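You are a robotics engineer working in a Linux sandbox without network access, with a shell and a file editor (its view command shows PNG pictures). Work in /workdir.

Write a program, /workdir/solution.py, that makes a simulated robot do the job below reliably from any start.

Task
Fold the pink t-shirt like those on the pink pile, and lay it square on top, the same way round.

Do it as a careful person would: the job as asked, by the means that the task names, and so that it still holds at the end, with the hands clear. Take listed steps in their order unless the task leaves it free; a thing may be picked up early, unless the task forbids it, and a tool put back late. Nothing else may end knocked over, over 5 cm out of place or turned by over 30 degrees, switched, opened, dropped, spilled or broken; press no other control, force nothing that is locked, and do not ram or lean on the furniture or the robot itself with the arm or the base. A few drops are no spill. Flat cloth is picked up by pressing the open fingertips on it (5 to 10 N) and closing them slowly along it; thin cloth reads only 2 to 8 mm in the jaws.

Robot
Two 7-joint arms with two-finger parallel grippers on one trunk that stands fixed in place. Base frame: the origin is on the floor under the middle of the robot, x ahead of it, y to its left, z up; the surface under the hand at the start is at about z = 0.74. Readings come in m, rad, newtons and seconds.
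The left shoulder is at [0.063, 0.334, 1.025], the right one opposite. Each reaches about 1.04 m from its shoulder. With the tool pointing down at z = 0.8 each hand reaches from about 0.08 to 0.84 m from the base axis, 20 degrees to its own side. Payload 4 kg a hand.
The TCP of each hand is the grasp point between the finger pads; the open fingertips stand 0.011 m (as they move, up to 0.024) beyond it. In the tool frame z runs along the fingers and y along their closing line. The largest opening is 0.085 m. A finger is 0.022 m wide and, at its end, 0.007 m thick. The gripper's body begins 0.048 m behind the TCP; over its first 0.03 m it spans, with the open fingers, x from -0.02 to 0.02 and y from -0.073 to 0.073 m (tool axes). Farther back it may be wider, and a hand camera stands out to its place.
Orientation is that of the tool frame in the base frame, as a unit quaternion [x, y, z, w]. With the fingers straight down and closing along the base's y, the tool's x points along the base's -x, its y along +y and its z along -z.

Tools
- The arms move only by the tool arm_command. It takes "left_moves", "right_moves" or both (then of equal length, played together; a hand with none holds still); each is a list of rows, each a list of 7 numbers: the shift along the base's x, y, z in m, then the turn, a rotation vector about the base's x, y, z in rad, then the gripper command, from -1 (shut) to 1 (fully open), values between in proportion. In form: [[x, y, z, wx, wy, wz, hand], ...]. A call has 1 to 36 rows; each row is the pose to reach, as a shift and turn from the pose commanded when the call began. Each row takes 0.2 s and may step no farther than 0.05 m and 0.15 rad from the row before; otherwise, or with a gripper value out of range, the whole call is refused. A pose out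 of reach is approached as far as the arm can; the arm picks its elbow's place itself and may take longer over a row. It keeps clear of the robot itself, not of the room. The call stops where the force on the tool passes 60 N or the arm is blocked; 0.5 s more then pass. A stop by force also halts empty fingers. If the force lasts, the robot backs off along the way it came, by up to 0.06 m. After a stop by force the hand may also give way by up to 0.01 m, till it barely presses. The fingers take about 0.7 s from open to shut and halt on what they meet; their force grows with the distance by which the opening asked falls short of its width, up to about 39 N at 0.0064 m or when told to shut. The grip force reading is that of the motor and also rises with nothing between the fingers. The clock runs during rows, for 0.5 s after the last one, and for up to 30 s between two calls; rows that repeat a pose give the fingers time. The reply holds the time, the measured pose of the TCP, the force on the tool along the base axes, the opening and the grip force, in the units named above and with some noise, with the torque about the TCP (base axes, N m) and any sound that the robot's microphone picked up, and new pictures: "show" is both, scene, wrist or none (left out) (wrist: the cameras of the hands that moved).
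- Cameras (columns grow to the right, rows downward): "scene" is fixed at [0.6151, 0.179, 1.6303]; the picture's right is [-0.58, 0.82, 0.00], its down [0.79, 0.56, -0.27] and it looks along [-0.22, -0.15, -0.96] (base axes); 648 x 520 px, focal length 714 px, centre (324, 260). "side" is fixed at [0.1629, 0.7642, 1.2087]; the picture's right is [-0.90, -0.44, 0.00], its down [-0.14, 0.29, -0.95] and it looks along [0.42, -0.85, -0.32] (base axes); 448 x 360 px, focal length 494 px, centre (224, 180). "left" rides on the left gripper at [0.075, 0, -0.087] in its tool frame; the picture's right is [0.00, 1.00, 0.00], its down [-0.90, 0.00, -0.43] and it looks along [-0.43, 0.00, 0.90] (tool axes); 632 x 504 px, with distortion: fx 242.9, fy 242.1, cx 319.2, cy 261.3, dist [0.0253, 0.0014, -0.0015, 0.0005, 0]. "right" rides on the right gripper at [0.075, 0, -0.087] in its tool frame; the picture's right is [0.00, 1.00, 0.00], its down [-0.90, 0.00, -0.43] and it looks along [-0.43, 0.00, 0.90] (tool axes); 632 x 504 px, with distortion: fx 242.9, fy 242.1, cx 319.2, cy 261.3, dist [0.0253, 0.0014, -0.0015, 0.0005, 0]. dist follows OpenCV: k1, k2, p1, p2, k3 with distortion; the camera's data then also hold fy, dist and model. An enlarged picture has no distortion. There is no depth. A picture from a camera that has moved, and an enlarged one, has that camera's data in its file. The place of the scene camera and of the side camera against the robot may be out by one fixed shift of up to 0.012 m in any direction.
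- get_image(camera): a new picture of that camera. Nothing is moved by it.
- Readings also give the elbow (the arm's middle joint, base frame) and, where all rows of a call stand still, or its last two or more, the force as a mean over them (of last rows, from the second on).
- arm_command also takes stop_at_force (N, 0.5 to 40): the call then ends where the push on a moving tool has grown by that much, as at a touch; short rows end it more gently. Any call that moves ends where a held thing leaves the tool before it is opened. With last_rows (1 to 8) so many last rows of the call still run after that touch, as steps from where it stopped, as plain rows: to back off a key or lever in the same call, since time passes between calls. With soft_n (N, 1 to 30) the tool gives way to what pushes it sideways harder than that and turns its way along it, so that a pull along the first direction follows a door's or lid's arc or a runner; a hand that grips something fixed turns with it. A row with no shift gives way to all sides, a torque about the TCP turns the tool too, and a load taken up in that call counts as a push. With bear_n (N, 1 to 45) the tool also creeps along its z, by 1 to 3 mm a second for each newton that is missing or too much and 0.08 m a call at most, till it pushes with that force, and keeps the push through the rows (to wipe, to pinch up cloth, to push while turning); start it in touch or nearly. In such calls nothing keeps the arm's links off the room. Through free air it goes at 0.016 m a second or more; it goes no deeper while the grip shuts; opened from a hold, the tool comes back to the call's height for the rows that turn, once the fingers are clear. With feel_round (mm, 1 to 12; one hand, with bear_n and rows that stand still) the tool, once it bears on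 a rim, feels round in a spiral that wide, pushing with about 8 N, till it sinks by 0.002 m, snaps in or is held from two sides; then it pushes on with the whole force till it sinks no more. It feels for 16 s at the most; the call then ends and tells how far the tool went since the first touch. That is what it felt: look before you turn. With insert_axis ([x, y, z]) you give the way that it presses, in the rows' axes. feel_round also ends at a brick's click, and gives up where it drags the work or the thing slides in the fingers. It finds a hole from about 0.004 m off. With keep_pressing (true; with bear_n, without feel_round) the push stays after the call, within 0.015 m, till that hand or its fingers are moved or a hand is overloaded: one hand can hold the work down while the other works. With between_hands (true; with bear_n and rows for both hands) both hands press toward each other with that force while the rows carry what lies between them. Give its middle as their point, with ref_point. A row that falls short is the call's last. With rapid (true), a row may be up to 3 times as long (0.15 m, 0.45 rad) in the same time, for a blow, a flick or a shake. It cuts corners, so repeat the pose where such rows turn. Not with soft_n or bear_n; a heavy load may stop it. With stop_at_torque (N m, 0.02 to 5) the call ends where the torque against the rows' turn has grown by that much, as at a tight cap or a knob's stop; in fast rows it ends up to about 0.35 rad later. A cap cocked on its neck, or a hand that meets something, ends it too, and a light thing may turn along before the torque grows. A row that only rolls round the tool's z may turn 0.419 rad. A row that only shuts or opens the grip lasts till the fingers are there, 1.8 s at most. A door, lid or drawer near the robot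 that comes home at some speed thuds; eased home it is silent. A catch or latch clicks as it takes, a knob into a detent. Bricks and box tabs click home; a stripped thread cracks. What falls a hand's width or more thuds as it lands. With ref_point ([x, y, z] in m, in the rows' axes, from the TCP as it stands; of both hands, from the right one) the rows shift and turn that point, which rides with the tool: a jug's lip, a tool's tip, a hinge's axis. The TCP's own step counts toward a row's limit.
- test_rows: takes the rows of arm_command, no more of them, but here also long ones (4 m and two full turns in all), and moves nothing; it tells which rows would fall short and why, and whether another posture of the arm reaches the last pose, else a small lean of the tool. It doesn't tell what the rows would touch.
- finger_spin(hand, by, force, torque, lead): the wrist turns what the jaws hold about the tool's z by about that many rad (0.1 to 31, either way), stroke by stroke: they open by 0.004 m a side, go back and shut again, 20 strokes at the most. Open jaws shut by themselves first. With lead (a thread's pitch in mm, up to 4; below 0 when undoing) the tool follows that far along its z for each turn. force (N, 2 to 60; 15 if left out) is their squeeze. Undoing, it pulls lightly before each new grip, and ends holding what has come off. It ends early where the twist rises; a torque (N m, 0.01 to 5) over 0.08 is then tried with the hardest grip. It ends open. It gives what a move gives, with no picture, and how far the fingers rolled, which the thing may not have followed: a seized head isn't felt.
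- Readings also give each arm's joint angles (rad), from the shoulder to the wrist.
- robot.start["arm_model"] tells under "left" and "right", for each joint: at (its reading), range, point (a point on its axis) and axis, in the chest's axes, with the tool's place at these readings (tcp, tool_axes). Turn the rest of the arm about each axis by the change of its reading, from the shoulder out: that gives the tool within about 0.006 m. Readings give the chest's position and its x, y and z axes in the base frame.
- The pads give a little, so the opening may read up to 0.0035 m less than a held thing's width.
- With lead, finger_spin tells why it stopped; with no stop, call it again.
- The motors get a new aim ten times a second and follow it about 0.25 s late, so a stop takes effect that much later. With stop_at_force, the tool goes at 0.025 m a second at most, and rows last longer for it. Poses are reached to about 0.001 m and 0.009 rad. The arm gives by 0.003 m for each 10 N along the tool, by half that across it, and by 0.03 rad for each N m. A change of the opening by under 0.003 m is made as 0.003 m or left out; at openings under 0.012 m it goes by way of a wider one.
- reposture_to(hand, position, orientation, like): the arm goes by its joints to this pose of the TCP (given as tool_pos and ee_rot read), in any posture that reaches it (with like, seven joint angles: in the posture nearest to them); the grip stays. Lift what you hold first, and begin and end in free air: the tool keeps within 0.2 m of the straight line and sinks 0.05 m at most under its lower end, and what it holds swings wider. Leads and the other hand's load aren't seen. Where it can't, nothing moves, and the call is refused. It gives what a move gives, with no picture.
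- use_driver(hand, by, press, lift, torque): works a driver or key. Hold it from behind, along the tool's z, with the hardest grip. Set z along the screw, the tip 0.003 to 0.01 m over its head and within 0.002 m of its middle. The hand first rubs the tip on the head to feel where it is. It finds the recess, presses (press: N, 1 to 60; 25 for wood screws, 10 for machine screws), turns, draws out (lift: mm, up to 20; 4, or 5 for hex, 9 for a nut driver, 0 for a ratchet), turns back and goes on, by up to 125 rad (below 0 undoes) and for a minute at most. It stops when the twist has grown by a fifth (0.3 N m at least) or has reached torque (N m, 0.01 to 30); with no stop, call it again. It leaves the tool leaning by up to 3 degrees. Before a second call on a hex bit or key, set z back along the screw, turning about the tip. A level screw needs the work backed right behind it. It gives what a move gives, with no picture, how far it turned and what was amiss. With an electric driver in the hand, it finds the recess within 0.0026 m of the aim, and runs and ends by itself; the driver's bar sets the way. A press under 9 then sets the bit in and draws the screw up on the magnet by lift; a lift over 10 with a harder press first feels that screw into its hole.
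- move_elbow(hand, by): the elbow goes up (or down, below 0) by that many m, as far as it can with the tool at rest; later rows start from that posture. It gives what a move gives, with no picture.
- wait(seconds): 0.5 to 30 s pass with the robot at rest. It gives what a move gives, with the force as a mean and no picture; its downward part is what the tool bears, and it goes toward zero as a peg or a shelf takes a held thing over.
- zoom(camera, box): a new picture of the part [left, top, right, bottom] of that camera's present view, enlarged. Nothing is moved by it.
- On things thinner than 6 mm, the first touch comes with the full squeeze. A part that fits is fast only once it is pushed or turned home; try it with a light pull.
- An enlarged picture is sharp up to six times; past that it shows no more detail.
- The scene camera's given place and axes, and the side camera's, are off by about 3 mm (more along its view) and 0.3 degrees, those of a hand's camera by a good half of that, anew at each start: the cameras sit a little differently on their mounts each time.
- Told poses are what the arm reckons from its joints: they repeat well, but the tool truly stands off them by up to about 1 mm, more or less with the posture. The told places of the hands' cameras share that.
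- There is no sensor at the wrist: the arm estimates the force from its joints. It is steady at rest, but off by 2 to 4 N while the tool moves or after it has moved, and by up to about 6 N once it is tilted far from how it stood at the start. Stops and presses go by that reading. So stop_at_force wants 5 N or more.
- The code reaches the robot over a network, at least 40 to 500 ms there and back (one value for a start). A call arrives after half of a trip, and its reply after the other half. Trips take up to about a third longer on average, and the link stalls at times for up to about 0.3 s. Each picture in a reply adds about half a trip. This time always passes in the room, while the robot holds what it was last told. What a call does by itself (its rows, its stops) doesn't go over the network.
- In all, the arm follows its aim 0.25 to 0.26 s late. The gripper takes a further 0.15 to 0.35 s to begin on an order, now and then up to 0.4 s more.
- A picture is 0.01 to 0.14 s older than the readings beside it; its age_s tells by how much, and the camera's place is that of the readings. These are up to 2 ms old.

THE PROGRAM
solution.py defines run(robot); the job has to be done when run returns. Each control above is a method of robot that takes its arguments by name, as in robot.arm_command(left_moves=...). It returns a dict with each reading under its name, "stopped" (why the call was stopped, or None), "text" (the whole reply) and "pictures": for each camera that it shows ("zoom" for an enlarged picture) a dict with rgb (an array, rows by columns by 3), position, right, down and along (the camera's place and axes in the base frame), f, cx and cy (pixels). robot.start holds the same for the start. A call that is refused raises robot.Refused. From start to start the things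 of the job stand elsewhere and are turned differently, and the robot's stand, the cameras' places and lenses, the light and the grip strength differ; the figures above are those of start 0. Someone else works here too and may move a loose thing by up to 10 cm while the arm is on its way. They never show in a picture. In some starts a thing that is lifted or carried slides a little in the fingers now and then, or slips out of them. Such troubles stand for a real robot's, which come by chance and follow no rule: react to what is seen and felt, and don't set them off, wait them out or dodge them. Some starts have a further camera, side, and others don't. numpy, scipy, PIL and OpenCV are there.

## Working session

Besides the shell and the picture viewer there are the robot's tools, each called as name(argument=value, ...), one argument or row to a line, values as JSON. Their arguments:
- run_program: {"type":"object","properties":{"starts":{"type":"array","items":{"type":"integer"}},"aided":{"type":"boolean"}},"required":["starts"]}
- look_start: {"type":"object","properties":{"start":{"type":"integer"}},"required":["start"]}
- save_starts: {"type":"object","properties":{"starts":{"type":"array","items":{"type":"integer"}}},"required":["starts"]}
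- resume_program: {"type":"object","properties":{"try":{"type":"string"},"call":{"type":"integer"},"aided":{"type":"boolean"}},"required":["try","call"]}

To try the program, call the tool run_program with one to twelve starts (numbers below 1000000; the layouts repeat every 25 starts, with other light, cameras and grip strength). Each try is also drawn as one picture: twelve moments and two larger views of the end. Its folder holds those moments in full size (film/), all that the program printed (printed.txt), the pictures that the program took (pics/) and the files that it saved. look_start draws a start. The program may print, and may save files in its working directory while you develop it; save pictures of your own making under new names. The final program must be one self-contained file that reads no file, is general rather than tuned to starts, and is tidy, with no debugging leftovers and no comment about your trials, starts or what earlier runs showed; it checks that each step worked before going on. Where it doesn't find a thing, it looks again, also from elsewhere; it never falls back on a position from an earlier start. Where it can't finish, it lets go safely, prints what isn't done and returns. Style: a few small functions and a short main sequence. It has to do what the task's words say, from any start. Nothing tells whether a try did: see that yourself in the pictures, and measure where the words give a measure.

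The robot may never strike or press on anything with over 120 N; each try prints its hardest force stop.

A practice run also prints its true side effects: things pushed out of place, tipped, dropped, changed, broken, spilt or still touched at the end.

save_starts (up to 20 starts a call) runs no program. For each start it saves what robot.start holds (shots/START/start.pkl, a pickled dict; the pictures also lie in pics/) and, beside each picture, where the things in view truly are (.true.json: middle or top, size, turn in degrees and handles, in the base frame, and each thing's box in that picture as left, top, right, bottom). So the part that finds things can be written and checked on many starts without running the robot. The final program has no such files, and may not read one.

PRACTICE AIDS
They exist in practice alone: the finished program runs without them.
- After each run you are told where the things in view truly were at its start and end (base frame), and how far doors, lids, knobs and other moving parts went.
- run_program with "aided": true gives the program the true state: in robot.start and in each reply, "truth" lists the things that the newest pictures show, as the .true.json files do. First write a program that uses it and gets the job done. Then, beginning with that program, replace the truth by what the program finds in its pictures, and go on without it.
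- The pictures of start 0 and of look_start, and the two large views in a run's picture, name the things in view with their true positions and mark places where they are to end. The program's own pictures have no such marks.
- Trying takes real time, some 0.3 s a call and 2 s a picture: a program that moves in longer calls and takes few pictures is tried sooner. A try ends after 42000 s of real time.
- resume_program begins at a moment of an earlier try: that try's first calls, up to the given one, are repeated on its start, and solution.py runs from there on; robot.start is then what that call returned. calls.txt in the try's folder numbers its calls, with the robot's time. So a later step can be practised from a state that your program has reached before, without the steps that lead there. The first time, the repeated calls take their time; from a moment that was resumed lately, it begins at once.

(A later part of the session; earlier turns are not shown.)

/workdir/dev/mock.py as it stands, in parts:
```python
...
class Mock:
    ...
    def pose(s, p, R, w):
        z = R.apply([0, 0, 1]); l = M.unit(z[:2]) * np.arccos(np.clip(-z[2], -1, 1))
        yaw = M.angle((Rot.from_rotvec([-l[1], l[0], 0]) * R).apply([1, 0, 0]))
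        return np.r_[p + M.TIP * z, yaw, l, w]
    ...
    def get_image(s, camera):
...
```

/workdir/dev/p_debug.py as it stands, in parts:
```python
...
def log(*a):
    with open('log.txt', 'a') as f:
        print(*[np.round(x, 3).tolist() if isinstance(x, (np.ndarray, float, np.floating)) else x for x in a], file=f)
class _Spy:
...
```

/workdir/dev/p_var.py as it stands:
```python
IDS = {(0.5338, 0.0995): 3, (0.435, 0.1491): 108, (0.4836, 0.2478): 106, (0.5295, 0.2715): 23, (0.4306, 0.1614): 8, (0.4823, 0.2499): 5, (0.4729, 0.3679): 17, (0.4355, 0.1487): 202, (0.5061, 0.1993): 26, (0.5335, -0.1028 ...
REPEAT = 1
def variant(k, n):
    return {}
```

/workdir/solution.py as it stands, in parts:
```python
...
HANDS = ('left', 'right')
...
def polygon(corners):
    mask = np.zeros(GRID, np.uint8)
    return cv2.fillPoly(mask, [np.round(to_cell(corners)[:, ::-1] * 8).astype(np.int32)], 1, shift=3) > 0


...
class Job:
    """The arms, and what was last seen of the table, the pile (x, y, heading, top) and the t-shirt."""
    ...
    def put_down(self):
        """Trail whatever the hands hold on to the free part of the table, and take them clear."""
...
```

View /workdir/tmp/a.png

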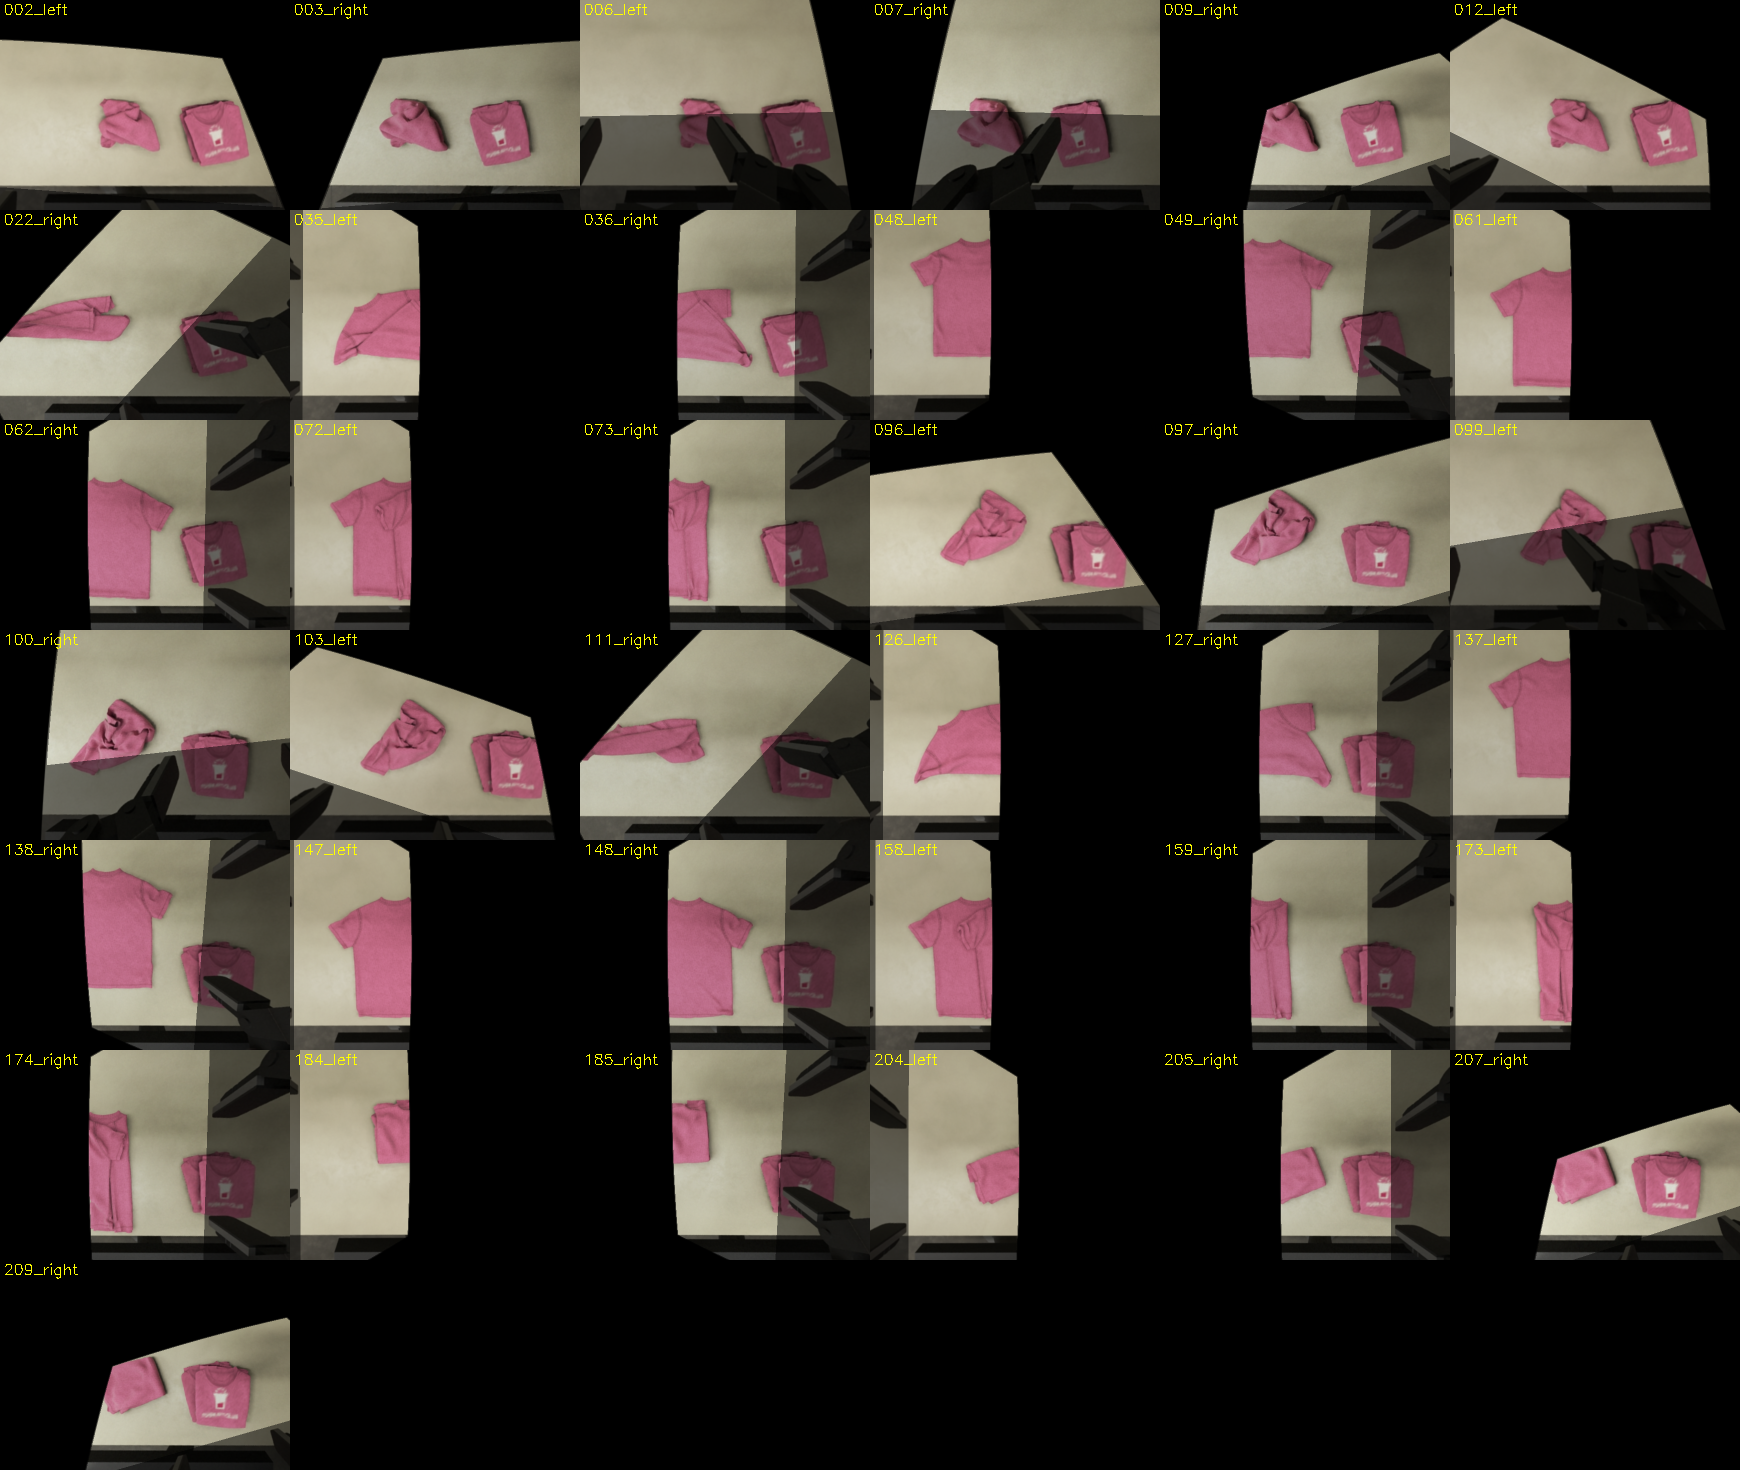

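View /workdir/runs/027_start510/film.png

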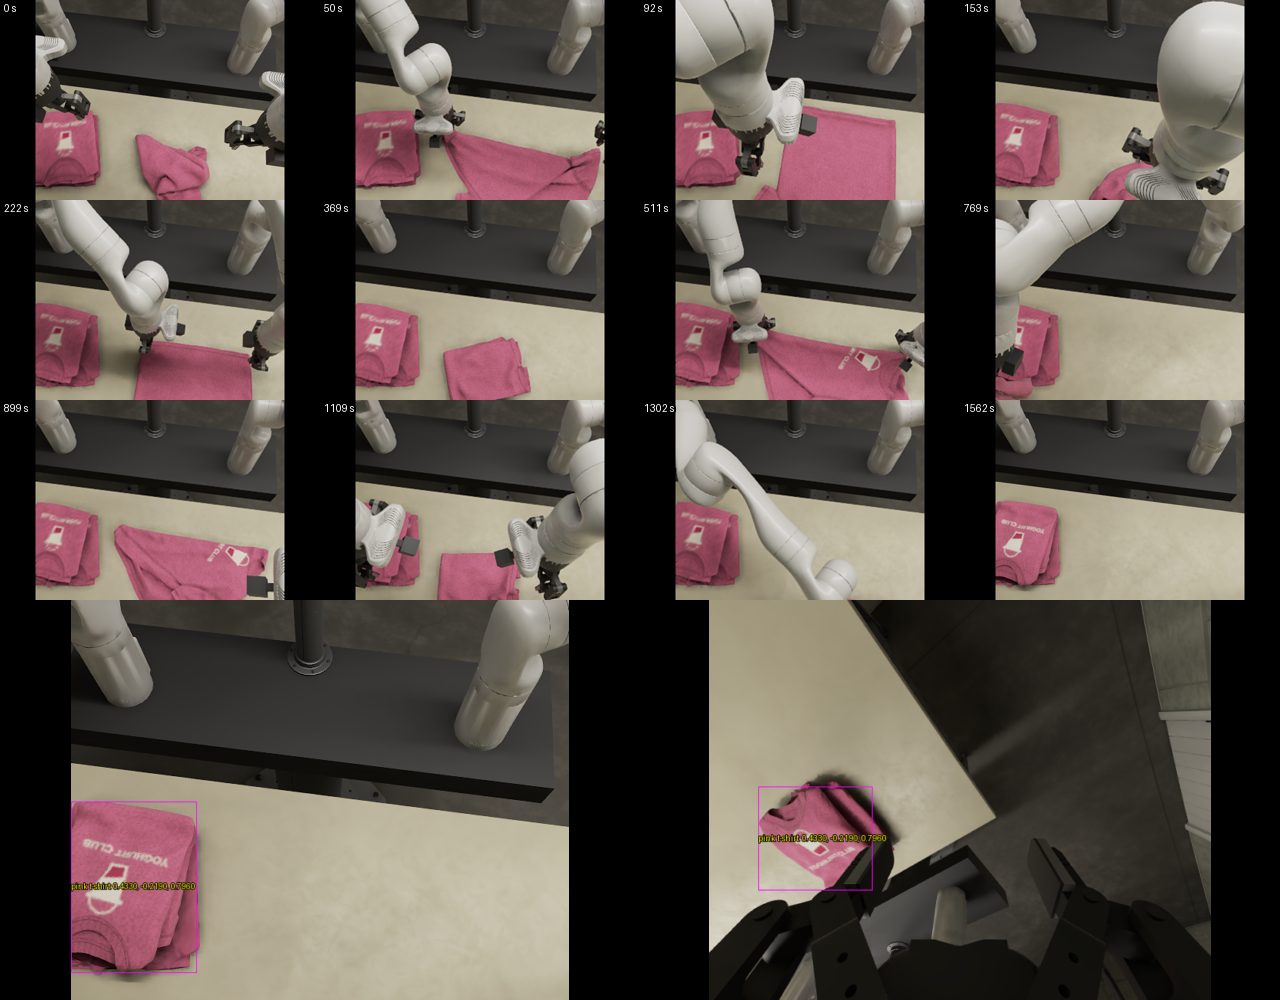

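```bash
cd /workdir && sed -n 50,88p runs/027_start510/calls.txt; head -3 runs/027_start510/calls.txt; cat runs/027_start510/pics/073_right.json | head -40 | tr '\n' ' '; echo; grep -n -B6 -A6 -i 'refus' runs/027_start517/calls.txt | head -40; cat dev/build.sh
```

```text
50 100.1 s arm_command
51 101.8 s arm_command
52 106.0 s arm_command
53 107.4 s arm_command
54 108.5 s arm_command
55 111.2 s arm_command
56 111.3 s get_image
57 111.4 s get_image
58 115.5 s arm_command
59 116.8 s arm_command
60 118.5 s arm_command
61 122.4 s arm_command
62 123.7 s arm_command
63 124.5 s arm_command
64 125.8 s arm_command
65 126.7 s move_elbow
66 128.0 s arm_command
67 128.9 s move_elbow
68 129.7 s arm_command
69 137.7 s reposture_to
70 138.7 s arm_command
71 143.8 s arm_command
72 145.1 s arm_command
73 146.2 s arm_command
74 148.2 s arm_command
75 148.3 s get_image
76 148.4 s get_image
77 149.4 s arm_command
78 149.5 s get_image
79 149.6 s get_image
80 153.1 s arm_command
81 153.1 s get_image
82 155.5 s arm_command
83 157.5 s arm_command
84 158.7 s arm_command
85 164.6 s arm_command
86 167.3 s arm_command
87 171.3 s arm_command
88 171.4 s get_image
1 3.5 s arm_command
2 3.6 s get_image
3 3.7 s get_image
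{"position": [0.51, 0.1118, 1.2074], "right": [1.0, 0.0008, -0.0014], "down": [0.0013, -0.9039, 0.4276], "along": [-0.0008, -0.4276, -0.9039], "f": 242.9, "cx": 319.2, "cy": 261.3, "fy": 242.1, "dist": [0.0253, 0.0014, -0.0015, 0.0005, 0], "model": "radial", "age_s": 0.043}
cd /workdir; cat dev/p_head.py dev/p_vision.py dev/p_motion.py dev/p_task.py dev/p_debug.py dev/p_var.py > solution.py
```

```bash
cd /workdir && sh dev/build.sh && cat >> solution.py <<'E'

def run(robot):
    log('START', robot.start['text'])
    spy = _Spy(robot)
    class Snapper:
        start, Refused = spy.start, spy.Refused
        def __getattr__(s, name):
            def call(**kw):
                R = getattr(spy, name)(**kw); log('TEXT', R['text'][:400].replace('\n', ' / '))
                for camera in ('scene', 'side'):
                    try: spy.get_image(camera=camera)
                    except robot.Refused: pass
                return R
            return call
    for camera in ('scene', 'side', 'left', 'right'):
        try: spy.get_image(camera=camera)
        except robot.Refused: pass
    job = Job(Snapper())
    for h in HANDS: job.arms.pose[h][6] = 0
    log('poses', *job.arms.pose.values())
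    job.pile = np.array([0.452, -0.207, 0.21, 0.775]); job.table = polygon(np.array([(0.23, -0.6), (1.0, -0.6), (1.0, 0.7), (0.23, 0.7)]))
    job.put_down()
E
python3 -m py_compile solution.py
```

```text
(no output)
```

resume_program(
  try="027_start510",
  call=61,
  aided=true,
)

```text
start 510: the program ran to its end; ended at 150 s after 40 calls; force stops 0; side effects: tee pile was pushed out of place; picture: runs/028_start510/film.png
truly, at the start (base frame, m): pink t-shirt middle [0.473, 0.129, 0.766], its own corners (two of the hem, then the upper outer ends) [[0.432, 0.158, 0.742], [0.477, 0.114, 0.767], [0.402, 0.233, 0.742], [0.428, 0.053, 0.741]], the middle of its top edge [0.569, 0.21, 0.743], 20% lying open; folded pink t-shirt middle [0.449, -0.21, 0.771], turned -76.0 degrees; folded pink t-shirt middle [0.459, -0.197, 0.75], turned -78.0 degrees
truly, at the end (base frame, m): pink t-shirt middle [0.575, 0.154, 0.757], its own corners (two of the hem, then the upper outer ends) [[0.466, -0.069, 0.742], [0.531, 0.123, 0.751], [0.48, 0.381, 0.753], [0.719, 0.159, 0.745]], the middle of its top edge [0.662, 0.187, 0.758], 38% lying open; folded pink t-shirt middle [0.396, -0.418, 0.771], turned -126.0 degrees; folded pink t-shirt middle [0.423, -0.389, 0.75], turned -121.0 degrees
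```

```bash
cd /workdir; cp dev/final_027.py solution.py; grep -v -E 'get_image|^TEXT|truth \[\[' runs/028_start510/log.txt | cut -c1-420; ls runs/028_start510/pics | grep png | tr '\n' ' '
```

```text
START clock: 122.4
left_tool_pos: [0.6057, 0.1423, 0.769]
left_ee_rot: [0.901, -0.008, 0.007, -0.434]
left_force: [-0.9, 0.6, -0.7]
left_torque: [-0.04, 0.16, -0.14]
left_grip_width: 0.0023
left_grasp_force: 44.4
left_joint angles: [0.857, 1.41, 0.658, 0.71, 0.096, 1.597, -0.553]
left_elbow: [0.3369, 0.02, 1.088]
right_tool_pos: [0.2785, 0.1953, 0.7673]
right_ee_rot: [0.338, 0.825, 0.356, -0.281]
right_force: [0.1, 1.0, 0.3]
right_torque: [-0.05, 0.21, -0.06]
right_grip_width: 0.0
right_grasp_force: 40.1
right_joint angles: [0.136, 1.365, -1.026, 1.962, -0.363, -0.164, 2.346]
right_elbow: [0.4679, -0.283, 1.1158]
left joints allow a turn about the tool's z of: [3.84, 0.0]
right joints allow a turn about the tool's z of: [0.0, -0.349]
chest position: [0.0001, 0.0002, 1.0248]
chest axes: [[1.0, -0.0001, 0.0], [0.0001, 1.0, 0.0], [0.0, 0.0, 1.0]]
   truth [0.459, -0.197, 0.75] -78.0
   truth [0.449, -0.21, 0.771] -76.0
poses [0.606, 0.161, 0.754, -0.018, 0.022, 0.898, 0.0] [0.273, 0.214, 0.753, 2.364, -0.26, 0.905, 0.0]
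#5 t=124.2 real=670 rows=1 | r:[0.2784, 0.1962, 0.7695] F[-0.1, 0.8, 2.8] w0.0351 e[0.47, -0.28, 1.12] q [0.1, 1.4, -1.0, 2.0, -0.4, -0.2, 2.3] 
#8 t=125.1 real=679 rows=2 | r:[0.2783, 0.1961, 0.7694] F[-0.1, 0.8, 2.7] w0.0351 e[0.47, -0.28, 1.12] q [0.1, 1.4, -1.0, 2.0, -0.4, -0.2, 2.3]  NOTE right hand out of reach, approached as far as the arm can: row 1 (row 1: the arm would meet the other arm; short by 0.036 m and 0.0 rad)
#11 t=126.6 real=695 rows=16 rapid | r:[0.2787, 0.1962, 0.7693] F[0.9, 0.4, 4.0] w0.0389 e[0.47, -0.28, 1.12] q [0.1, 1.4, -1.0, 2.0, -0.4, -0.2, 2.3]  NOTE right hand out of reach, approached as far as the arm can: row 1 (row 1: the arm would meet the other arm; short by 0.056 m and 0.192 rad)
#14 move_elbow {'hand': 'right', 'by': np.float64(0.1635968117902917)}
#17 t=129.1 real=726 rows=16 rapid | r:[0.279, 0.1962, 0.7688] F[0.6, 1.7, 2.5] w0.0856 e[0.47, -0.28, 1.12] q [0.1, 1.4, -1.0, 2.0, -0.4, -0.2, 2.3]  NOTE right hand out of reach, approached as far as the arm can: row 1 (row 1: the arm would meet the other arm; short by 0.056 m and 0.192 rad)
#20 move_elbow {'hand': 'right', 'by': np.float64(0.1642175007062978)}
#23 t=131.1 real=755 rows=6 | r:[0.2791, 0.1962, 0.7688] F[0.6, 1.7, 2.5] w0.0856 e[0.47, -0.28, 1.12] q [0.1, 1.4, -1.0, 2.0, -0.4, -0.2, 2.3]  NOTE right hand out of reach, approached as far as the arm can: row 1 (row 1: the arm would meet the other arm; short by 0.039 m and 0.0 rad)
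REPOSTURE clock: 140.3
left_tool_pos: [0.6057, 0.1423, 0.7691]
left_ee_rot: [0.901, -0.009, 0.007, -0.433]
left_force: [0.6, -1.7, -0.7]
left_torque: [-0.16, 0.53, -0.1]
left_grip_width: 0.0023
left_grasp_force: 44.8
left_joint angles: [0.857, 1.408, 0.658, 0.712, 0.096, 1.597, -0.553]
left_elbow: [0.3369, 0.02, 1.089]
right_tool_pos: [0.4198, -0.6195, 1.1043]
right_ee_rot: [0.956, -0.294, 0.001, -0.001]
right_force: [0.0, 0.6, 0.1]
right_torque: [-0.15, 0.02, -0.04]
right_grip_width: 0.0853
right_grasp_force: 0.1
right_joint angles: [-0.693, 0.358, -0.016, 1.23, 0.002, 1.553, 0.082]
right_elbow: [0.17,
#26 reposture_to {'hand': 'right', 'position': [0.42, -0.62, 1.1045], 'orientation': [0.955336489125606, -0.29552020666133955, 0.0, 0.0], 'like': [-0.68, 0.4, 0.0, 1.25, 0.0, 1.5, 0.0]}
   truth [0.396, -0.418, 0.771] -126.0
   truth [0.423, -0.389, 0.75] -121.0
#29 t=141.4 real=894 rows=2 rapid | r:[0.4203, -0.6206, 1.1038] F[-1.3, -0.3, 0.9] w0.0853 e[0.17, -0.43, 1.42] q [-0.7, 0.4, -0.0, 1.2, 0.0, 1.6, 0.1] 
#32 t=146.7 real=941 rows=22 | l:[0.4902, 0.3499, 0.8039] F[0.3, -0.8, -1.0] w0.0023 e[0.31, 0.28, 1.36] q [0.2, 0.6, 0.4, 1.9, -0.4, 0.7, 0.4] 
#35 t=148.0 real=955 rows=1 | l:[0.4899, 0.35, 0.8037] F[-0.2, -0.4, -1.1] w0.0351 e[0.31, 0.28, 1.36] q [0.2, 0.6, 0.4, 1.9, -0.4, 0.7, 0.4] 
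#38 t=149.3 real=968 rows=2 | l:[0.4905, 0.35, 0.8842] F[0.4, 0.1, 0.2] w0.0351 e[0.26, 0.28, 1.39] q [0.3, 0.5, 0.5, 1.8, -0.3, 0.9, 0.3] 
081_scene.png 082_side.png 083_left.png 084_right.png 086_scene.png 087_side.png 089_scene.png 090_side.png 092_scene.png 093_side.png 095_scene.png 096_side.png 098_scene.png 099_side.png 101_scene.png 102_side.png 104_scene.png 105_side.png 108_scene.png 109_side.png 111_scene.png 112_side.png 114_scene.png 115_side.png 117_scene.png 118_side.png 120_scene.png 121_side.png 
```

```bash
cd /workdir/runs/028_start510/pics && python3 -c "
import cv2,numpy as np
r=lambda f:cv2.resize(cv2.imread(f+'.png'),(560,440))
cv2.imwrite('/workdir/tmp/a.png',np.vstack([np.hstack([r('081_scene'),r('082_side'),r('084_right')]),np.hstack([r('108_scene'),r('109_side'),r('083_left')])]))"
```

```text
(no output)
```

View /workdir/tmp/a.png

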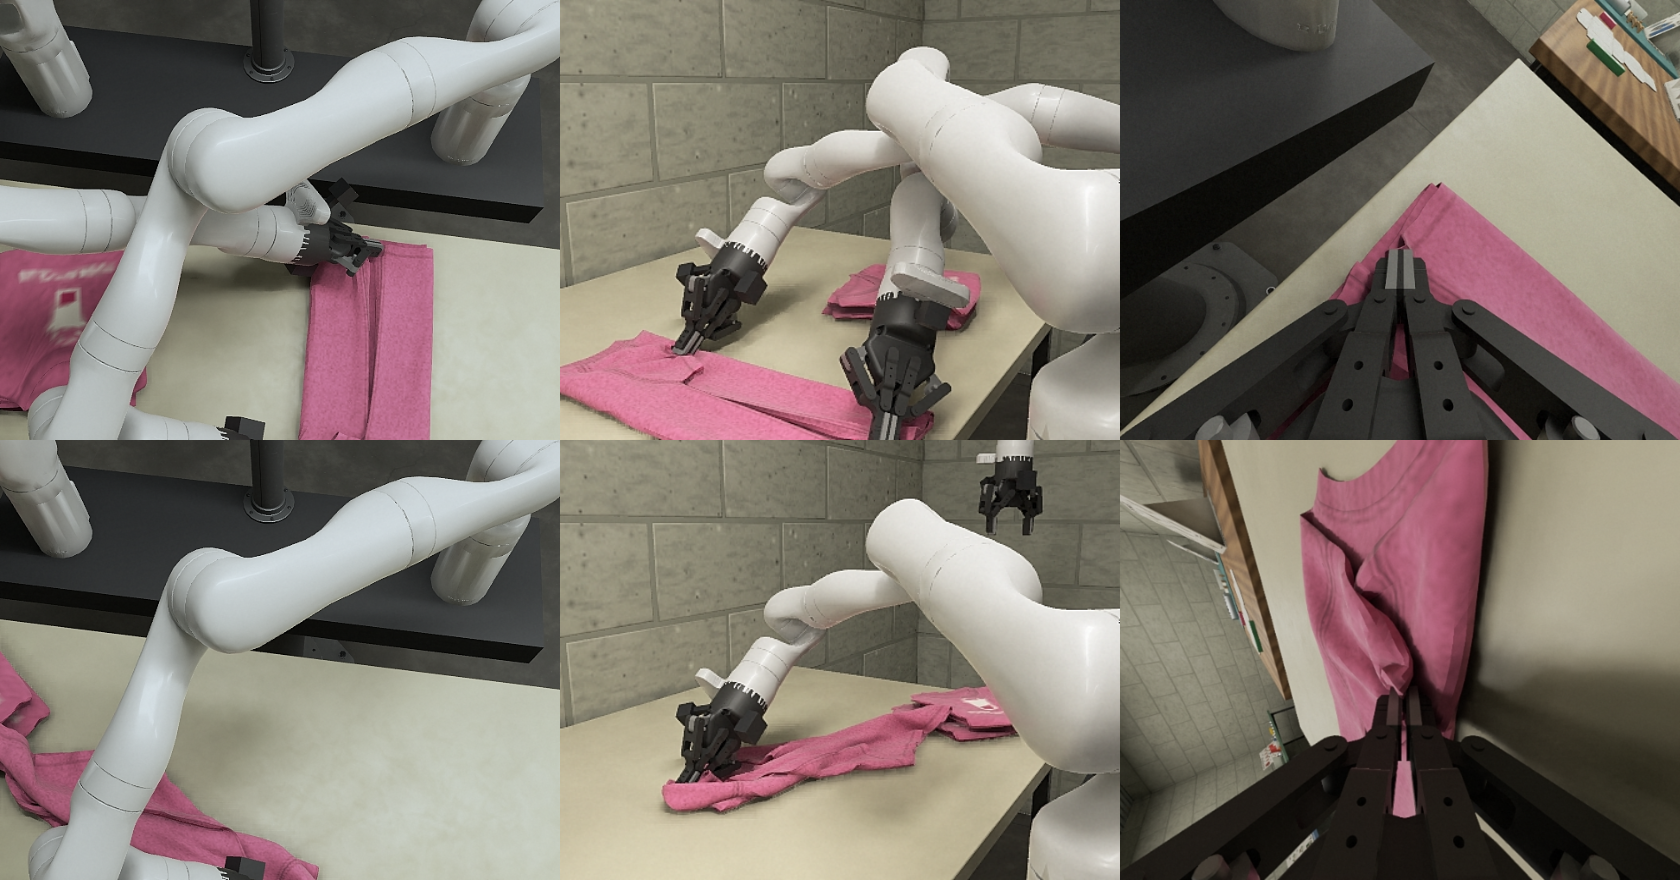

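```bash
cd /workdir && sed -n 76,120p runs/027_start517/calls.txt | tr '\n' ';'; ls runs/027_start517/film; ls runs/027_start517/pics | grep png | tr '\n' ' '; echo; grep -A22 '^swing' runs/022_start317/log.txt | cut -c1-330; grep -A8 '^stack' runs/022_start317/log.txt | cut -c1-330
```

```text
76 182.5 s arm_command;77 184.1 s arm_command;78 194.8 s reposture_to;79 199.4 s arm_command;80 202.3 s move_elbow;81 202.5 s get_image;82 202.8 s get_image;83 231.8 s arm_command;84 233.4 s arm_command;85 235.3 s arm_command;86 242.6 s arm_command;87 243.9 s arm_command;88 245.2 s arm_command;89 249.6 s arm_command;90 249.8 s get_image;91 250.1 s get_image;92 253.5 s arm_command;93 253.7 s get_image;94 259.1 s arm_command;95 260.4 s arm_command;96 262.3 s arm_command;97 275.1 s arm_command;98 276.0 s arm_command;99 277.1 s arm_command;100 279.3 s arm_command;101 280.6 s arm_command;102 281.8 s arm_command;103 285.2 s arm_command;104 288.1 s move_elbow;105 288.4 s get_image;106 288.7 s get_image;107 289.7 s arm_command;108 304.0 s reposture_to;109 306.6 s arm_command;110 306.9 s get_image;111 307.2 s get_image;112 309.9 s arm_command;113 310.2 s get_image;114 312.8 s arm_command;115 315.2 s arm_command;116 317.3 s arm_command;117 320.2 s arm_command;118 323.4 s arm_command;119 328.3 s arm_command;120 328.5 s get_image;00_0s.png
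01_23s.png
02_54s.png
03_83s.png
04_113s.png
05_143s.png
06_195s.png
07_275s.png
08_342s.png
09_426s.png
10_560s.png
11_665s.png
000_left.png 000_right.png 000_scene.png 000_side.png 002_left.png 003_right.png 006_left.png 007_right.png 010_right.png 013_left.png 022_right.png 036_left.png 037_right.png 049_left.png 050_right.png 061_left.png 062_right.png 073_left.png 074_right.png 089_left.png 090_right.png 107_left.png 108_right.png 118_left.png 119_right.png 121_right.png 135_left.png 136_right.png 142_left.png 143_right.png 145_left.png 153_right.png 167_left.png 168_right.png 177_right.png 189_left.png 190_right.png 200_left.png 201_right.png 211_left.png 212_right.png 222_left.png 223_right.png 236_left.png 237_right.png 246_left.png 247_right.png 263_left.png 264_right.png 266_right.png 280_right.png 
swing 1.9 0.06 [8.5, 8.5, 6.4, 7.2, 7.7, 7.7, 7.6, 9.6, 11.7, 5.4, 5.6, 6.4, 3.4, 3.4, 4.0, 2.7, 2.6, 3.0]
#96 t=238.1 real=2235 rows=16 rapid | l:[0.5364, 0.253, 0.8423] F[-1.4, -2.0, -2.1] w0.0402 e[0.31, 0.35, 1.36] q [-0.1, 0.7, -0.3, 1.7, 0.1, 0.8, 1.4] | r:[0.5293, 0.1089, 0.8443] F[-1.2, 0.5, -0.4] w0.0406 e[0.34, -0.2, 1.31] q [0.5, 0.8, -0.2, 1.4, -0.2, 0.7, -2.1] 
#97 t=239.3 real=2247 rows=3 | l:[0.5367, 0.2531, 0.7709] F[-2.5, -3.5, 3.9] w0.0402 e[0.35, 0.35, 1.32] q [-0.1, 0.8, -0.2, 1.7, 0.1, 0.6, 1.4] | r:[0.5297, 0.109, 0.7723] F[-1.1, 0.5, 4.7] w0.0406 e[0.37, -0.19, 1.27] q [0.4, 1.0, -0.3, 1.4, -0.2, 0.6, -2.0] 
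#98 t=241.1 real=2300 rows=6 bear_n | l:[0.5568, 0.2515, 0.7713] F[-5.0, -2.6, 8.9] w0.0055 e[0.36, 0.35, 1.32] q [-0.1, 0.8, -0.2, 1.7, 0.1, 0.7, 1.4] | r:[0.5501, 0.1099, 0.7729] F[-4.7, 0.4, 7.6] w0.0043 e[0.38, -0.19, 1.26] q [0.4, 1.0, -0.3, 1.3, -0.2, 0.6, -2.0] 
#99 t=248.3 real=2551 rows=24 | l:[0.443, -0.043, 0.7752] F[-1.1, -3.5, 2.9] w0.0047 e[0.24, 0.12, 1.34] q [0.9, 0.7, 0.2, 2.0, -1.3, 0.1, 0.2] | r:[0.5802, -0.0121, 0.7751] F[-3.2, -0.2, 3.8] w0.0039 e[0.43, -0.17, 1.15] q [0.4, 1.3, -0.5, 0.6, 0.4, 1.6, -0.4] 
#100 t=250.5 real=2619 rows=1 | l:[0.4424, -0.0431, 0.7748] F[-0.1, -3.6, 3.7] w0.0351 e[0.24, 0.12, 1.34] q [0.9, 0.7, 0.2, 2.0, -1.3, 0.1, 0.2] | r:[0.5802, -0.012, 0.7756] F[-1.6, 0.6, 0.5] w0.0347 e[0.43, -0.17, 1.15] q [0.4, 1.3, -0.5, 0.6, 0.4, 1.6, -0.4] 
#101 t=252.5 real=2648 rows=2 | l:[0.4315, -0.0325, 0.851] F[-3.1, -5.2, -0.8] w0.0347 e[0.15, 0.12, 1.38] q [1.2, 0.6, 0.6, 2.0, -1.0, 0.4, -0.2] | r:[0.5874, -0.0077, 0.8518] F[-2.6, -0.8, -1.6] w0.0347 e[0.41, -0.18, 1.21] q [0.4, 1.1, -0.5, 0.7, 0.4, 1.6, -0.4] 
#102 t=256.6 real=2651 rows=16 rapid | l:[0.485, 0.2351, 1.0911] F[-0.6, -3.7, -0.1] w0.085 e[0.18, 0.29, 1.43] q [0.4, 0.3, 0.3, 1.4, -0.1, 1.5, 1.4] | r:[0.4845, -0.1264, 1.0888] F[-0.5, 3.2, 0.2] w0.085 e[0.28, -0.36, 1.38] q [-0.1, 0.6, -1.0, 1.2, 0.5, 1.6, 0.7] 
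#103 get_image {'camera': 'left'}
#104 get_image {'camera': 'right'}
#105 t=259.9 real=2655 rows=10 rapid | l:[0.4197, 0.6211, 1.1005] F[-1.7, -1.4, 0.6] w0.085 e[0.23, 0.37, 1.41] q [-0.2, 0.4, 0.8, 1.3, -0.3, 1.6, 0.4] | r:[0.5062, -0.2865, 1.0596] F[-1.7, 1.2, -0.9] w0.085 e[0.21, -0.39, 1.41] q [-0.4, 0.4, -0.7, 1.4, 0.3, 1.4, -0.2] 
#106 get_image {'camera': 'right'}
pile [0.507, -0.285, 0.384, 0.78]
packet [0.487, 0.075, -1.272] [0.186, 0.242] 0.91
#107 t=261.8 real=2658 rows=2 rapid | l:[0.4202, 0.6202, 1.1006] F[-0.4, -2.4, 0.3] w0.085 e[0.23, 0.37, 1.41] q [-0.2, 0.4, 0.8, 1.3, -0.3, 1.6, 0.4] | r:[0.5064, -0.2864, 1.0593] F[-1.6, 1.1, -0.4] w0.085 e[0.21, -0.39, 1.41] q [-0.4, 0.4, -0.7, 1.4, 0.3, 1.4, -0.2] 
#108 get_image {'camera': 'right'}
pile [0.507, -0.285, 0.384, 0.78]
#109 t=270.7 real=2665 rows=14 rapid | l:[0.5896, -0.0106, 0.8404] F[-2.1, -5.0, -0.7] w0.0398 e[0.36, 0.17, 1.27] q [0.5, 1.0, -0.1, 1.0, 0.1, 1.2, 2.2] | r:[0.4334, -0.0566, 0.8388] F[-1.1, 0.0, 3.7] w0.0398 e[0.19, -0.08, 1.34] q [1.1, 0.7, 0.2, 2.5, -0.5, -0.9, -0.2] 
#110 t=271.9 real=2678 rows=3 | l:[0.5905, -0.011, 0.7693] F[-3.7, -0.8, 7.0] w0.0402 e[0.38, 0.15, 1.24] q [0.5, 1.0, -0.1, 1.1, 0.1, 1.0, 2.2] | r:[0.4343, -0.0564, 0.7673] F[-1.1, -0.3, 9.6] w0.0398 e[0.24, -0.02, 1.25] q [1.1, 1.0, 0.1, 2.5, -0.5, -1.2, -0.4] 
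#111 t=273.7 real=2737 rows=6 bear_n | l:[0.5852, 0.0058, 0.7715] F[-0.9, -4.4, 5.5] w0.0051 e[0.37, 0.17, 1.25] q [0.5, 1.0, -0.1, 1.1, 0.1, 1.0, 2.2] | r:[0.4292, -0.0388, 0.7681] F[1.0, -1.7, 9.7] w0.0055 e[0.22, -0.01, 1.25] q [1.1, 1.0, 0.1, 2.5, -0.6, -1.1, -0.3] 
stack 1.656
grip 0.005 0.006 [-2.843, -0.002, -0.002] [0.291, 0.88, 0.267]
#112 t=284.6 real=3028 rows=36 | l:[0.5984, -0.1095, 1.0488] F[-1.1, -5.5, 1.4] w0.0039 e[0.21, 0.14, 1.37] q [0.9, 0.6, 0.2, 1.2, 0.1, 0.9, 0.7] | r:[0.6277, -0.2766, 1.0379] F[-3.3, 0.2, 0.8] w0.0043 e[0.36, -0.43, 1.31] q [-0.3, 0.8, 0.2, 1.2, 1.9, -1.7, -0.4] 
stack 1.656
grip 0.005 0.006 [-2.843, -0.002, -0.002] [0.291, 0.88, 0.267]
#112 t=284.6 real=3028 rows=36 | l:[0.5984, -0.1095, 1.0488] F[-1.1, -5.5, 1.4] w0.0039 e[0.21, 0.14, 1.37] q [0.9, 0.6, 0.2, 1.2, 0.1, 0.9, 0.7] | r:[0.6277, -0.2766, 1.0379] F[-3.3, 0.2, 0.8] w0.0043 e[0.36, -0.43, 1.31] q [-0.3, 0.8, 0.2, 1.2, 1.9, -1.7, -0.4] 
#113 t=286.5 real=3067 rows=6 | l:[0.5986, -0.1584, 1.0459] F[-3.2, -5.3, 0.8] w0.0039 e[0.17, 0.06, 1.33] q [1.2, 0.8, 0.5, 1.0, 0.3, 0.9, 0.3] | r:[0.6685, -0.3151, 1.0376] F[-2.1, -1.4, 0.6] w0.0043 e[0.4, -0.47, 1.22] q [-0.4, 1.1, 0.2, 0.7, 2.0, -1.9, -0.4] 
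#114 t=290.6 real=3163 rows=13 | l:[0.3775, -0.254, 0.8275] F[-2.9, -4.0, 0.1] w0.0039 e[0.14, -0.03, 1.22] q [1.4, 1.1, 0.4, 0.9, 0.1, 1.2, -0.1] | r:[0.4403, -0.4059, 0.8205] F[-0.8, -0.3, 0.4] w0.0043 e[0.36, -0.52, 1.25] q [-0.5, 1.0, 0.2, 1.6, 2.4, -1.5, 0.2] 
#115 t=292.2 real=3192 rows=1 | l:[0.3774, -0.254, 0.8276] F[-2.9, -3.6, -0.1] w0.0347 e[0.14, -0.03, 1.22] q [1.4, 1.1, 0.4, 0.9, 0.1, 1.2, -0.1] | r:[0.4406, -0.4059, 0.8206] F[-0.7, -1.1, 0.8] w0.0355 e[0.36, -0.51, 1.25] q [-0.5, 1.0, 0.2, 1.6, 2.4, -1.5, 0.2] 
#116 t=293.4 real=3209 rows=2 | l:[0.3621, -0.2597, 0.9055] F[-2.1, -4.7, 0.6] w0.0347 e[0.13, -0.02, 1.25] q [1.4, 1.0, 0.3, 0.8, 0.1, 1.4, -0.0] | r:[0.4438, -0.439, 0.8825] F[-2.1, -0.8, -0.6] w0.0355 e[0.34, -0.52, 1.28] q [-0.6, 0.9, 0.3, 1.5, 2.4, -1.7, 0.1] 
#117 t=294.8 real=3210 rows=3 | r:[0.4434, -0.4392, 1.0008] F[-1.1, -1.9, -1.1] w0.0355 e[0.29, -0.48, 1.34] q [-0.6, 0.7, 0.3, 1.4, 2.4, -1.9, -0.0] 
REPOSTURE clock: 306.0
```

```bash
cd /workdir && python3 - <<'E'
import glob,re
for f in sorted(glob.glob('runs/02[0-5]_start*/log.txt')+glob.glob('runs/01[579]_start*/log.txt')):
    L=open(f).read().split('\n')
    low=[(float(m.group(2).split(',')[2]),m.group(1),l.split()[0]) for l in L if l.startswith('#') for m in re.finditer(r'\| (.):\[[^|]*? e\[([^\]]*)\]',l)]
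    if min(low)[0]<1.03: print('LOW',f[5:-8],[x for x in low if x[0]<1.03][:6])
    for i,l in enumerate(L):
        if l.startswith('grip'):
            prev=[x for x in L[:i] if 'bear_n' in x and ' r:' in x][-1]
            q=lambda x:re.search(r'\| r:.* (e\[.*?\] q \[.*?\])',x).group(1).replace(', ',',')
            if float(q(prev).split(',')[-2])<0:
                nxt=[x for x in L[i+1:i+9] if x.startswith('#')][:4]
                print(f[5:-8].replace('_start','/'),q(prev),*[q(x) if ' r:' in x else x[4:50] for x in nxt[1:3]])
E
```

```text
LOW 015_start0 [(1.0, 'r', '#79'), (1.0, 'r', '#80')]
015/5 e[0.2,-0.06,1.32] q [1.1,0.8,0.4,2.1,-0.9,-0.2,0.1]  move_elbow {'hand': 'right', 'by': np.float64  get_image {'camera': 'side'}
LOW 015_start7 [(0.82, 'r', '#127'), (0.82, 'r', '#128'), (0.96, 'r', '#129'), (0.97, 'r', '#130')]
015/7 e[0.14,-0.02,1.3] q [1.3,0.9,0.7,2.1,0.3,-0.1,-1.3]  get_image {'camera': 'side'}  get_image {'camera': 'scene'}
LOW 017_start107 [(0.93, 'r', '#81'), (0.93, 'r', '#82'), (0.96, 'r', '#83')]
017/116 e[0.11,0.02,1.25] q [1.4,1.0,0.3,2.4,-1.0,-0.8,-0.5] e[0.4,-0.51,1.19] q [-0.5,1.2,0.2,0.6,1.9,-1.9,-0.2]  get_image {'camera': 'side'}
LOW 017_start117 [(0.92, 'r', '#89'), (0.92, 'r', '#90'), (0.95, 'r', '#91')]
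LOW 017_start118 [(0.92, 'l', '#109'), (0.92, 'l', '#110'), (0.94, 'l', '#111')]
LOW 017_start120 [(0.95, 'r', '#75'), (0.95, 'r', '#76'), (0.98, 'r', '#77')]
019/208 e[0.27,-0.12,1.32] q [0.8,0.8,0.2,2.3,-0.6,-0.6,-0.1] e[0.33,-0.55,1.25] q [-0.7,1.0,-0.1,1.1,1.8,-1.4,0.2]  get_image {'camera': 'side'}
019/210 e[0.05,0.01,1.27] q [1.6,0.9,0.5,2.4,-0.7,-0.6,-0.5] e[0.26,-0.36,1.39] q [-0.1,0.5,-1.5,2.5,-1.1,-1.3,1.4] e[0.32,-0.65,1.14] q [-0.9,1.3,-1.4,1.1,0.1,1.3,2.0]
LOW 019_start220 [(0.97, 'r', '#85'), (0.97, 'r', '#86'), (1.01, 'r', '#87')]
019/220 e[0.28,-0.06,1.27] q [0.9,1.0,0.2,2.4,-0.3,-1.0,-0.2] e[0.42,-0.48,1.18] q [-0.4,1.2,-0.1,0.6,2.1,-1.7,-0.4]  get_image {'camera': 'side'}
019/220 e[0.21,-0.03,1.28] q [1.1,0.9,0.5,2.3,0.0,-0.8,-0.5]  get_image {'camera': 'side'}  get_image {'camera': 'scene'}
LOW 019_start224 [(1.02, 'r', '#32'), (1.02, 'r', '#33')]
020/300 e[0.24,-0.07,1.3] q [1.0,0.8,0.4,2.2,-0.2,-0.4,-0.4]  move_elbow {'hand': 'right', 'by': np.float64 e[0.17,-0.62,1.31] q [-1.2,0.8,-0.7,2.2,-0.8,0.4,3.1]
LOW 020_start310 [(1.01, 'r', '#73'), (1.01, 'r', '#74')]
020/316 e[0.18,-0.0,1.26] q [1.2,1.0,0.2,2.4,-0.8,-0.9,-0.4] e[0.4,-0.51,1.2] q [-0.5,1.1,0.2,0.6,1.9,-1.9,-0.4] e[0.36,-0.55,1.22] q [-0.6,1.1,0.3,1.4,2.3,-1.7,0.2]
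LOW 021_start12 [(1.0, 'r', '#213'), (1.01, 'r', '#214')]
LOW 021_start21 [(0.89, 'r', '#91'), (0.9, 'r', '#92'), (0.98, 'r', '#93')]
LOW 021_start7 [(1.02, 'r', '#215'), (1.02, 'r', '#216')]
LOW 021_start8 [(0.99, 'r', '#99'), (0.99, 'r', '#100'), (1.01, 'r', '#101'), (1.01, 'r', '#105'), (1.02, 'r', '#269'), (1.02, 'r', '#270')]
021/8 e[0.28,-0.15,1.34] q [0.7,0.7,0.0,2.3,-0.8,-0.5,0.2] e[0.24,-0.71,0.99] q [-1.1,1.7,-2.0,1.3,1.0,0.8,2.0] e[0.25,-0.71,1.01] q [-1.1,1.6,-2.0,1.3,1.0,0.8,2.0]
021/8 e[0.21,-0.07,1.32] q [1.1,0.8,0.5,2.2,-0.0,-0.3,-0.7]  move_elbow {'hand': 'right', 'by': np.float64 e[0.32,-0.46,1.33] q [-0.4,0.8,0.3,2.1,1.6,-1.0,0.5]
022/308 e[0.19,-0.04,1.3] q [1.2,0.8,0.5,2.3,-0.6,-0.4,-0.4] move_elbow {'hand': 'right', 'by': np.float64( e[0.16,-0.68,1.24] q [-1.3,1.0,-0.9,2.0,-0.3,0.4,2.6]
022/313 e[0.11,-0.04,1.32] q [1.4,0.8,0.7,2.3,0.4,-0.1,-1.3] e[0.24,-0.44,1.39] q [-0.5,0.5,-0.1,2.4,1.7,-0.5,0.2] e[0.24,-0.44,1.39] q [-0.5,0.5,-0.1,2.4,1.7,-0.5,0.2]
LOW 022_start314 [(1.01, 'r', '#55'), (1.01, 'r', '#56'), (1.0, 'r', '#97'), (1.0, 'r', '#98')]
LOW 022_start317 [(0.92, 'r', '#89'), (0.92, 'r', '#90'), (0.96, 'r', '#91')]
022/317 e[0.22,-0.01,1.25] q [1.1,1.0,0.1,2.5,-0.6,-1.1,-0.3] e[0.4,-0.47,1.22] q [-0.4,1.1,0.2,0.7,2.0,-1.9,-0.4] e[0.36,-0.52,1.25] q [-0.5,1.0,0.2,1.6,2.4,-1.5,0.2]
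LOW 022_start320 [(1.02, 'r', '#70')]
022/320 e[0.18,-0.01,1.27] q [1.2,0.9,0.6,2.4,-0.0,-0.9,-0.6] e[0.4,-0.4,1.26] q [-0.2,1.0,0.5,1.7,2.0,-1.5,0.2] e[0.4,-0.4,1.26] q [-0.2,1.0,0.5,1.7,2.0,-1.5,0.2]
023/410 e[0.21,-0.05,1.3] q [1.1,0.9,0.2,2.3,-0.6,-0.7,-0.2] e[0.33,-0.48,1.32] q [-0.5,0.8,0.3,2.2,2.1,-1.1,0.5] e[0.33,-0.48,1.32] q [-0.5,0.8,0.3,2.2,2.1,-1.1,0.5]
023/416 e[0.16,-0.02,1.3] q [1.3,0.9,0.2,2.4,-0.9,-0.8,-0.2] e[0.4,-0.5,1.2] q [-0.4,1.1,0.3,0.5,1.8,-2.0,-0.5] e[0.35,-0.53,1.25] q [-0.6,1.0,0.3,1.5,2.3,-1.5,0.2]
LOW 023_start419 [(0.97, 'r', '#72'), (0.97, 'r', '#73'), (1.02, 'r', '#74')]
023/419 e[0.22,-0.03,1.27] q [1.1,0.9,0.2,2.2,-0.4,-0.8,-0.2] e[0.32,-0.51,1.3] q [-0.6,0.9,-0.1,2.1,2.0,-0.9,0.3] e[0.32,-0.51,1.3] q [-0.6,0.9,-0.1,2.1,2.0,-0.9,0.3]
LOW 023_start423 [(0.99, 'r', '#74'), (0.99, 'r', '#75')]
023/423 e[0.21,-0.08,1.33] q [1.0,0.8,0.5,2.1,0.6,-0.1,-1.1] move_elbow {'hand': 'right', 'by': np.float64( e[0.29,-0.4,1.37] q [-0.3,0.6,0.3,2.3,1.7,-0.8,0.3]
LOW 024_start314 [(1.0, 'r', '#74'), (1.0, 'r', '#75')]
024/410 e[0.2,-0.02,1.27] q [1.2,1.0,0.2,2.4,-0.5,-1.0,-0.3] e[0.37,-0.49,1.26] q [-0.4,1.0,0.4,2.1,2.1,-1.4,0.5] e[0.37,-0.49,1.26] q [-0.4,1.0,0.4,2.1,2.1,-1.4,0.5]
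LOW 024_start416 [(1.01, 'r', '#72'), (1.01, 'r', '#73')]
024/419 e[0.33,-0.12,1.27] q [0.7,1.0,-0.2,2.2,-0.5,-1.0,0.2] move_elbow {'hand': 'right', 'by': np.float64( e[0.26,-0.62,1.26] q [-0.9,1.0,-0.6,2.1,-0.7,0.6,3.1]
024/5 e[0.26,-0.14,1.34] q [0.8,0.7,0.3,2.1,0.4,-0.2,-0.6] e[0.32,-0.3,1.35] q [0.1,0.7,0.6,2.2,1.5,-0.8,0.0] e[0.32,-0.3,1.35] q [0.1,0.7,0.6,2.2,1.5,-0.8,0.0]
```

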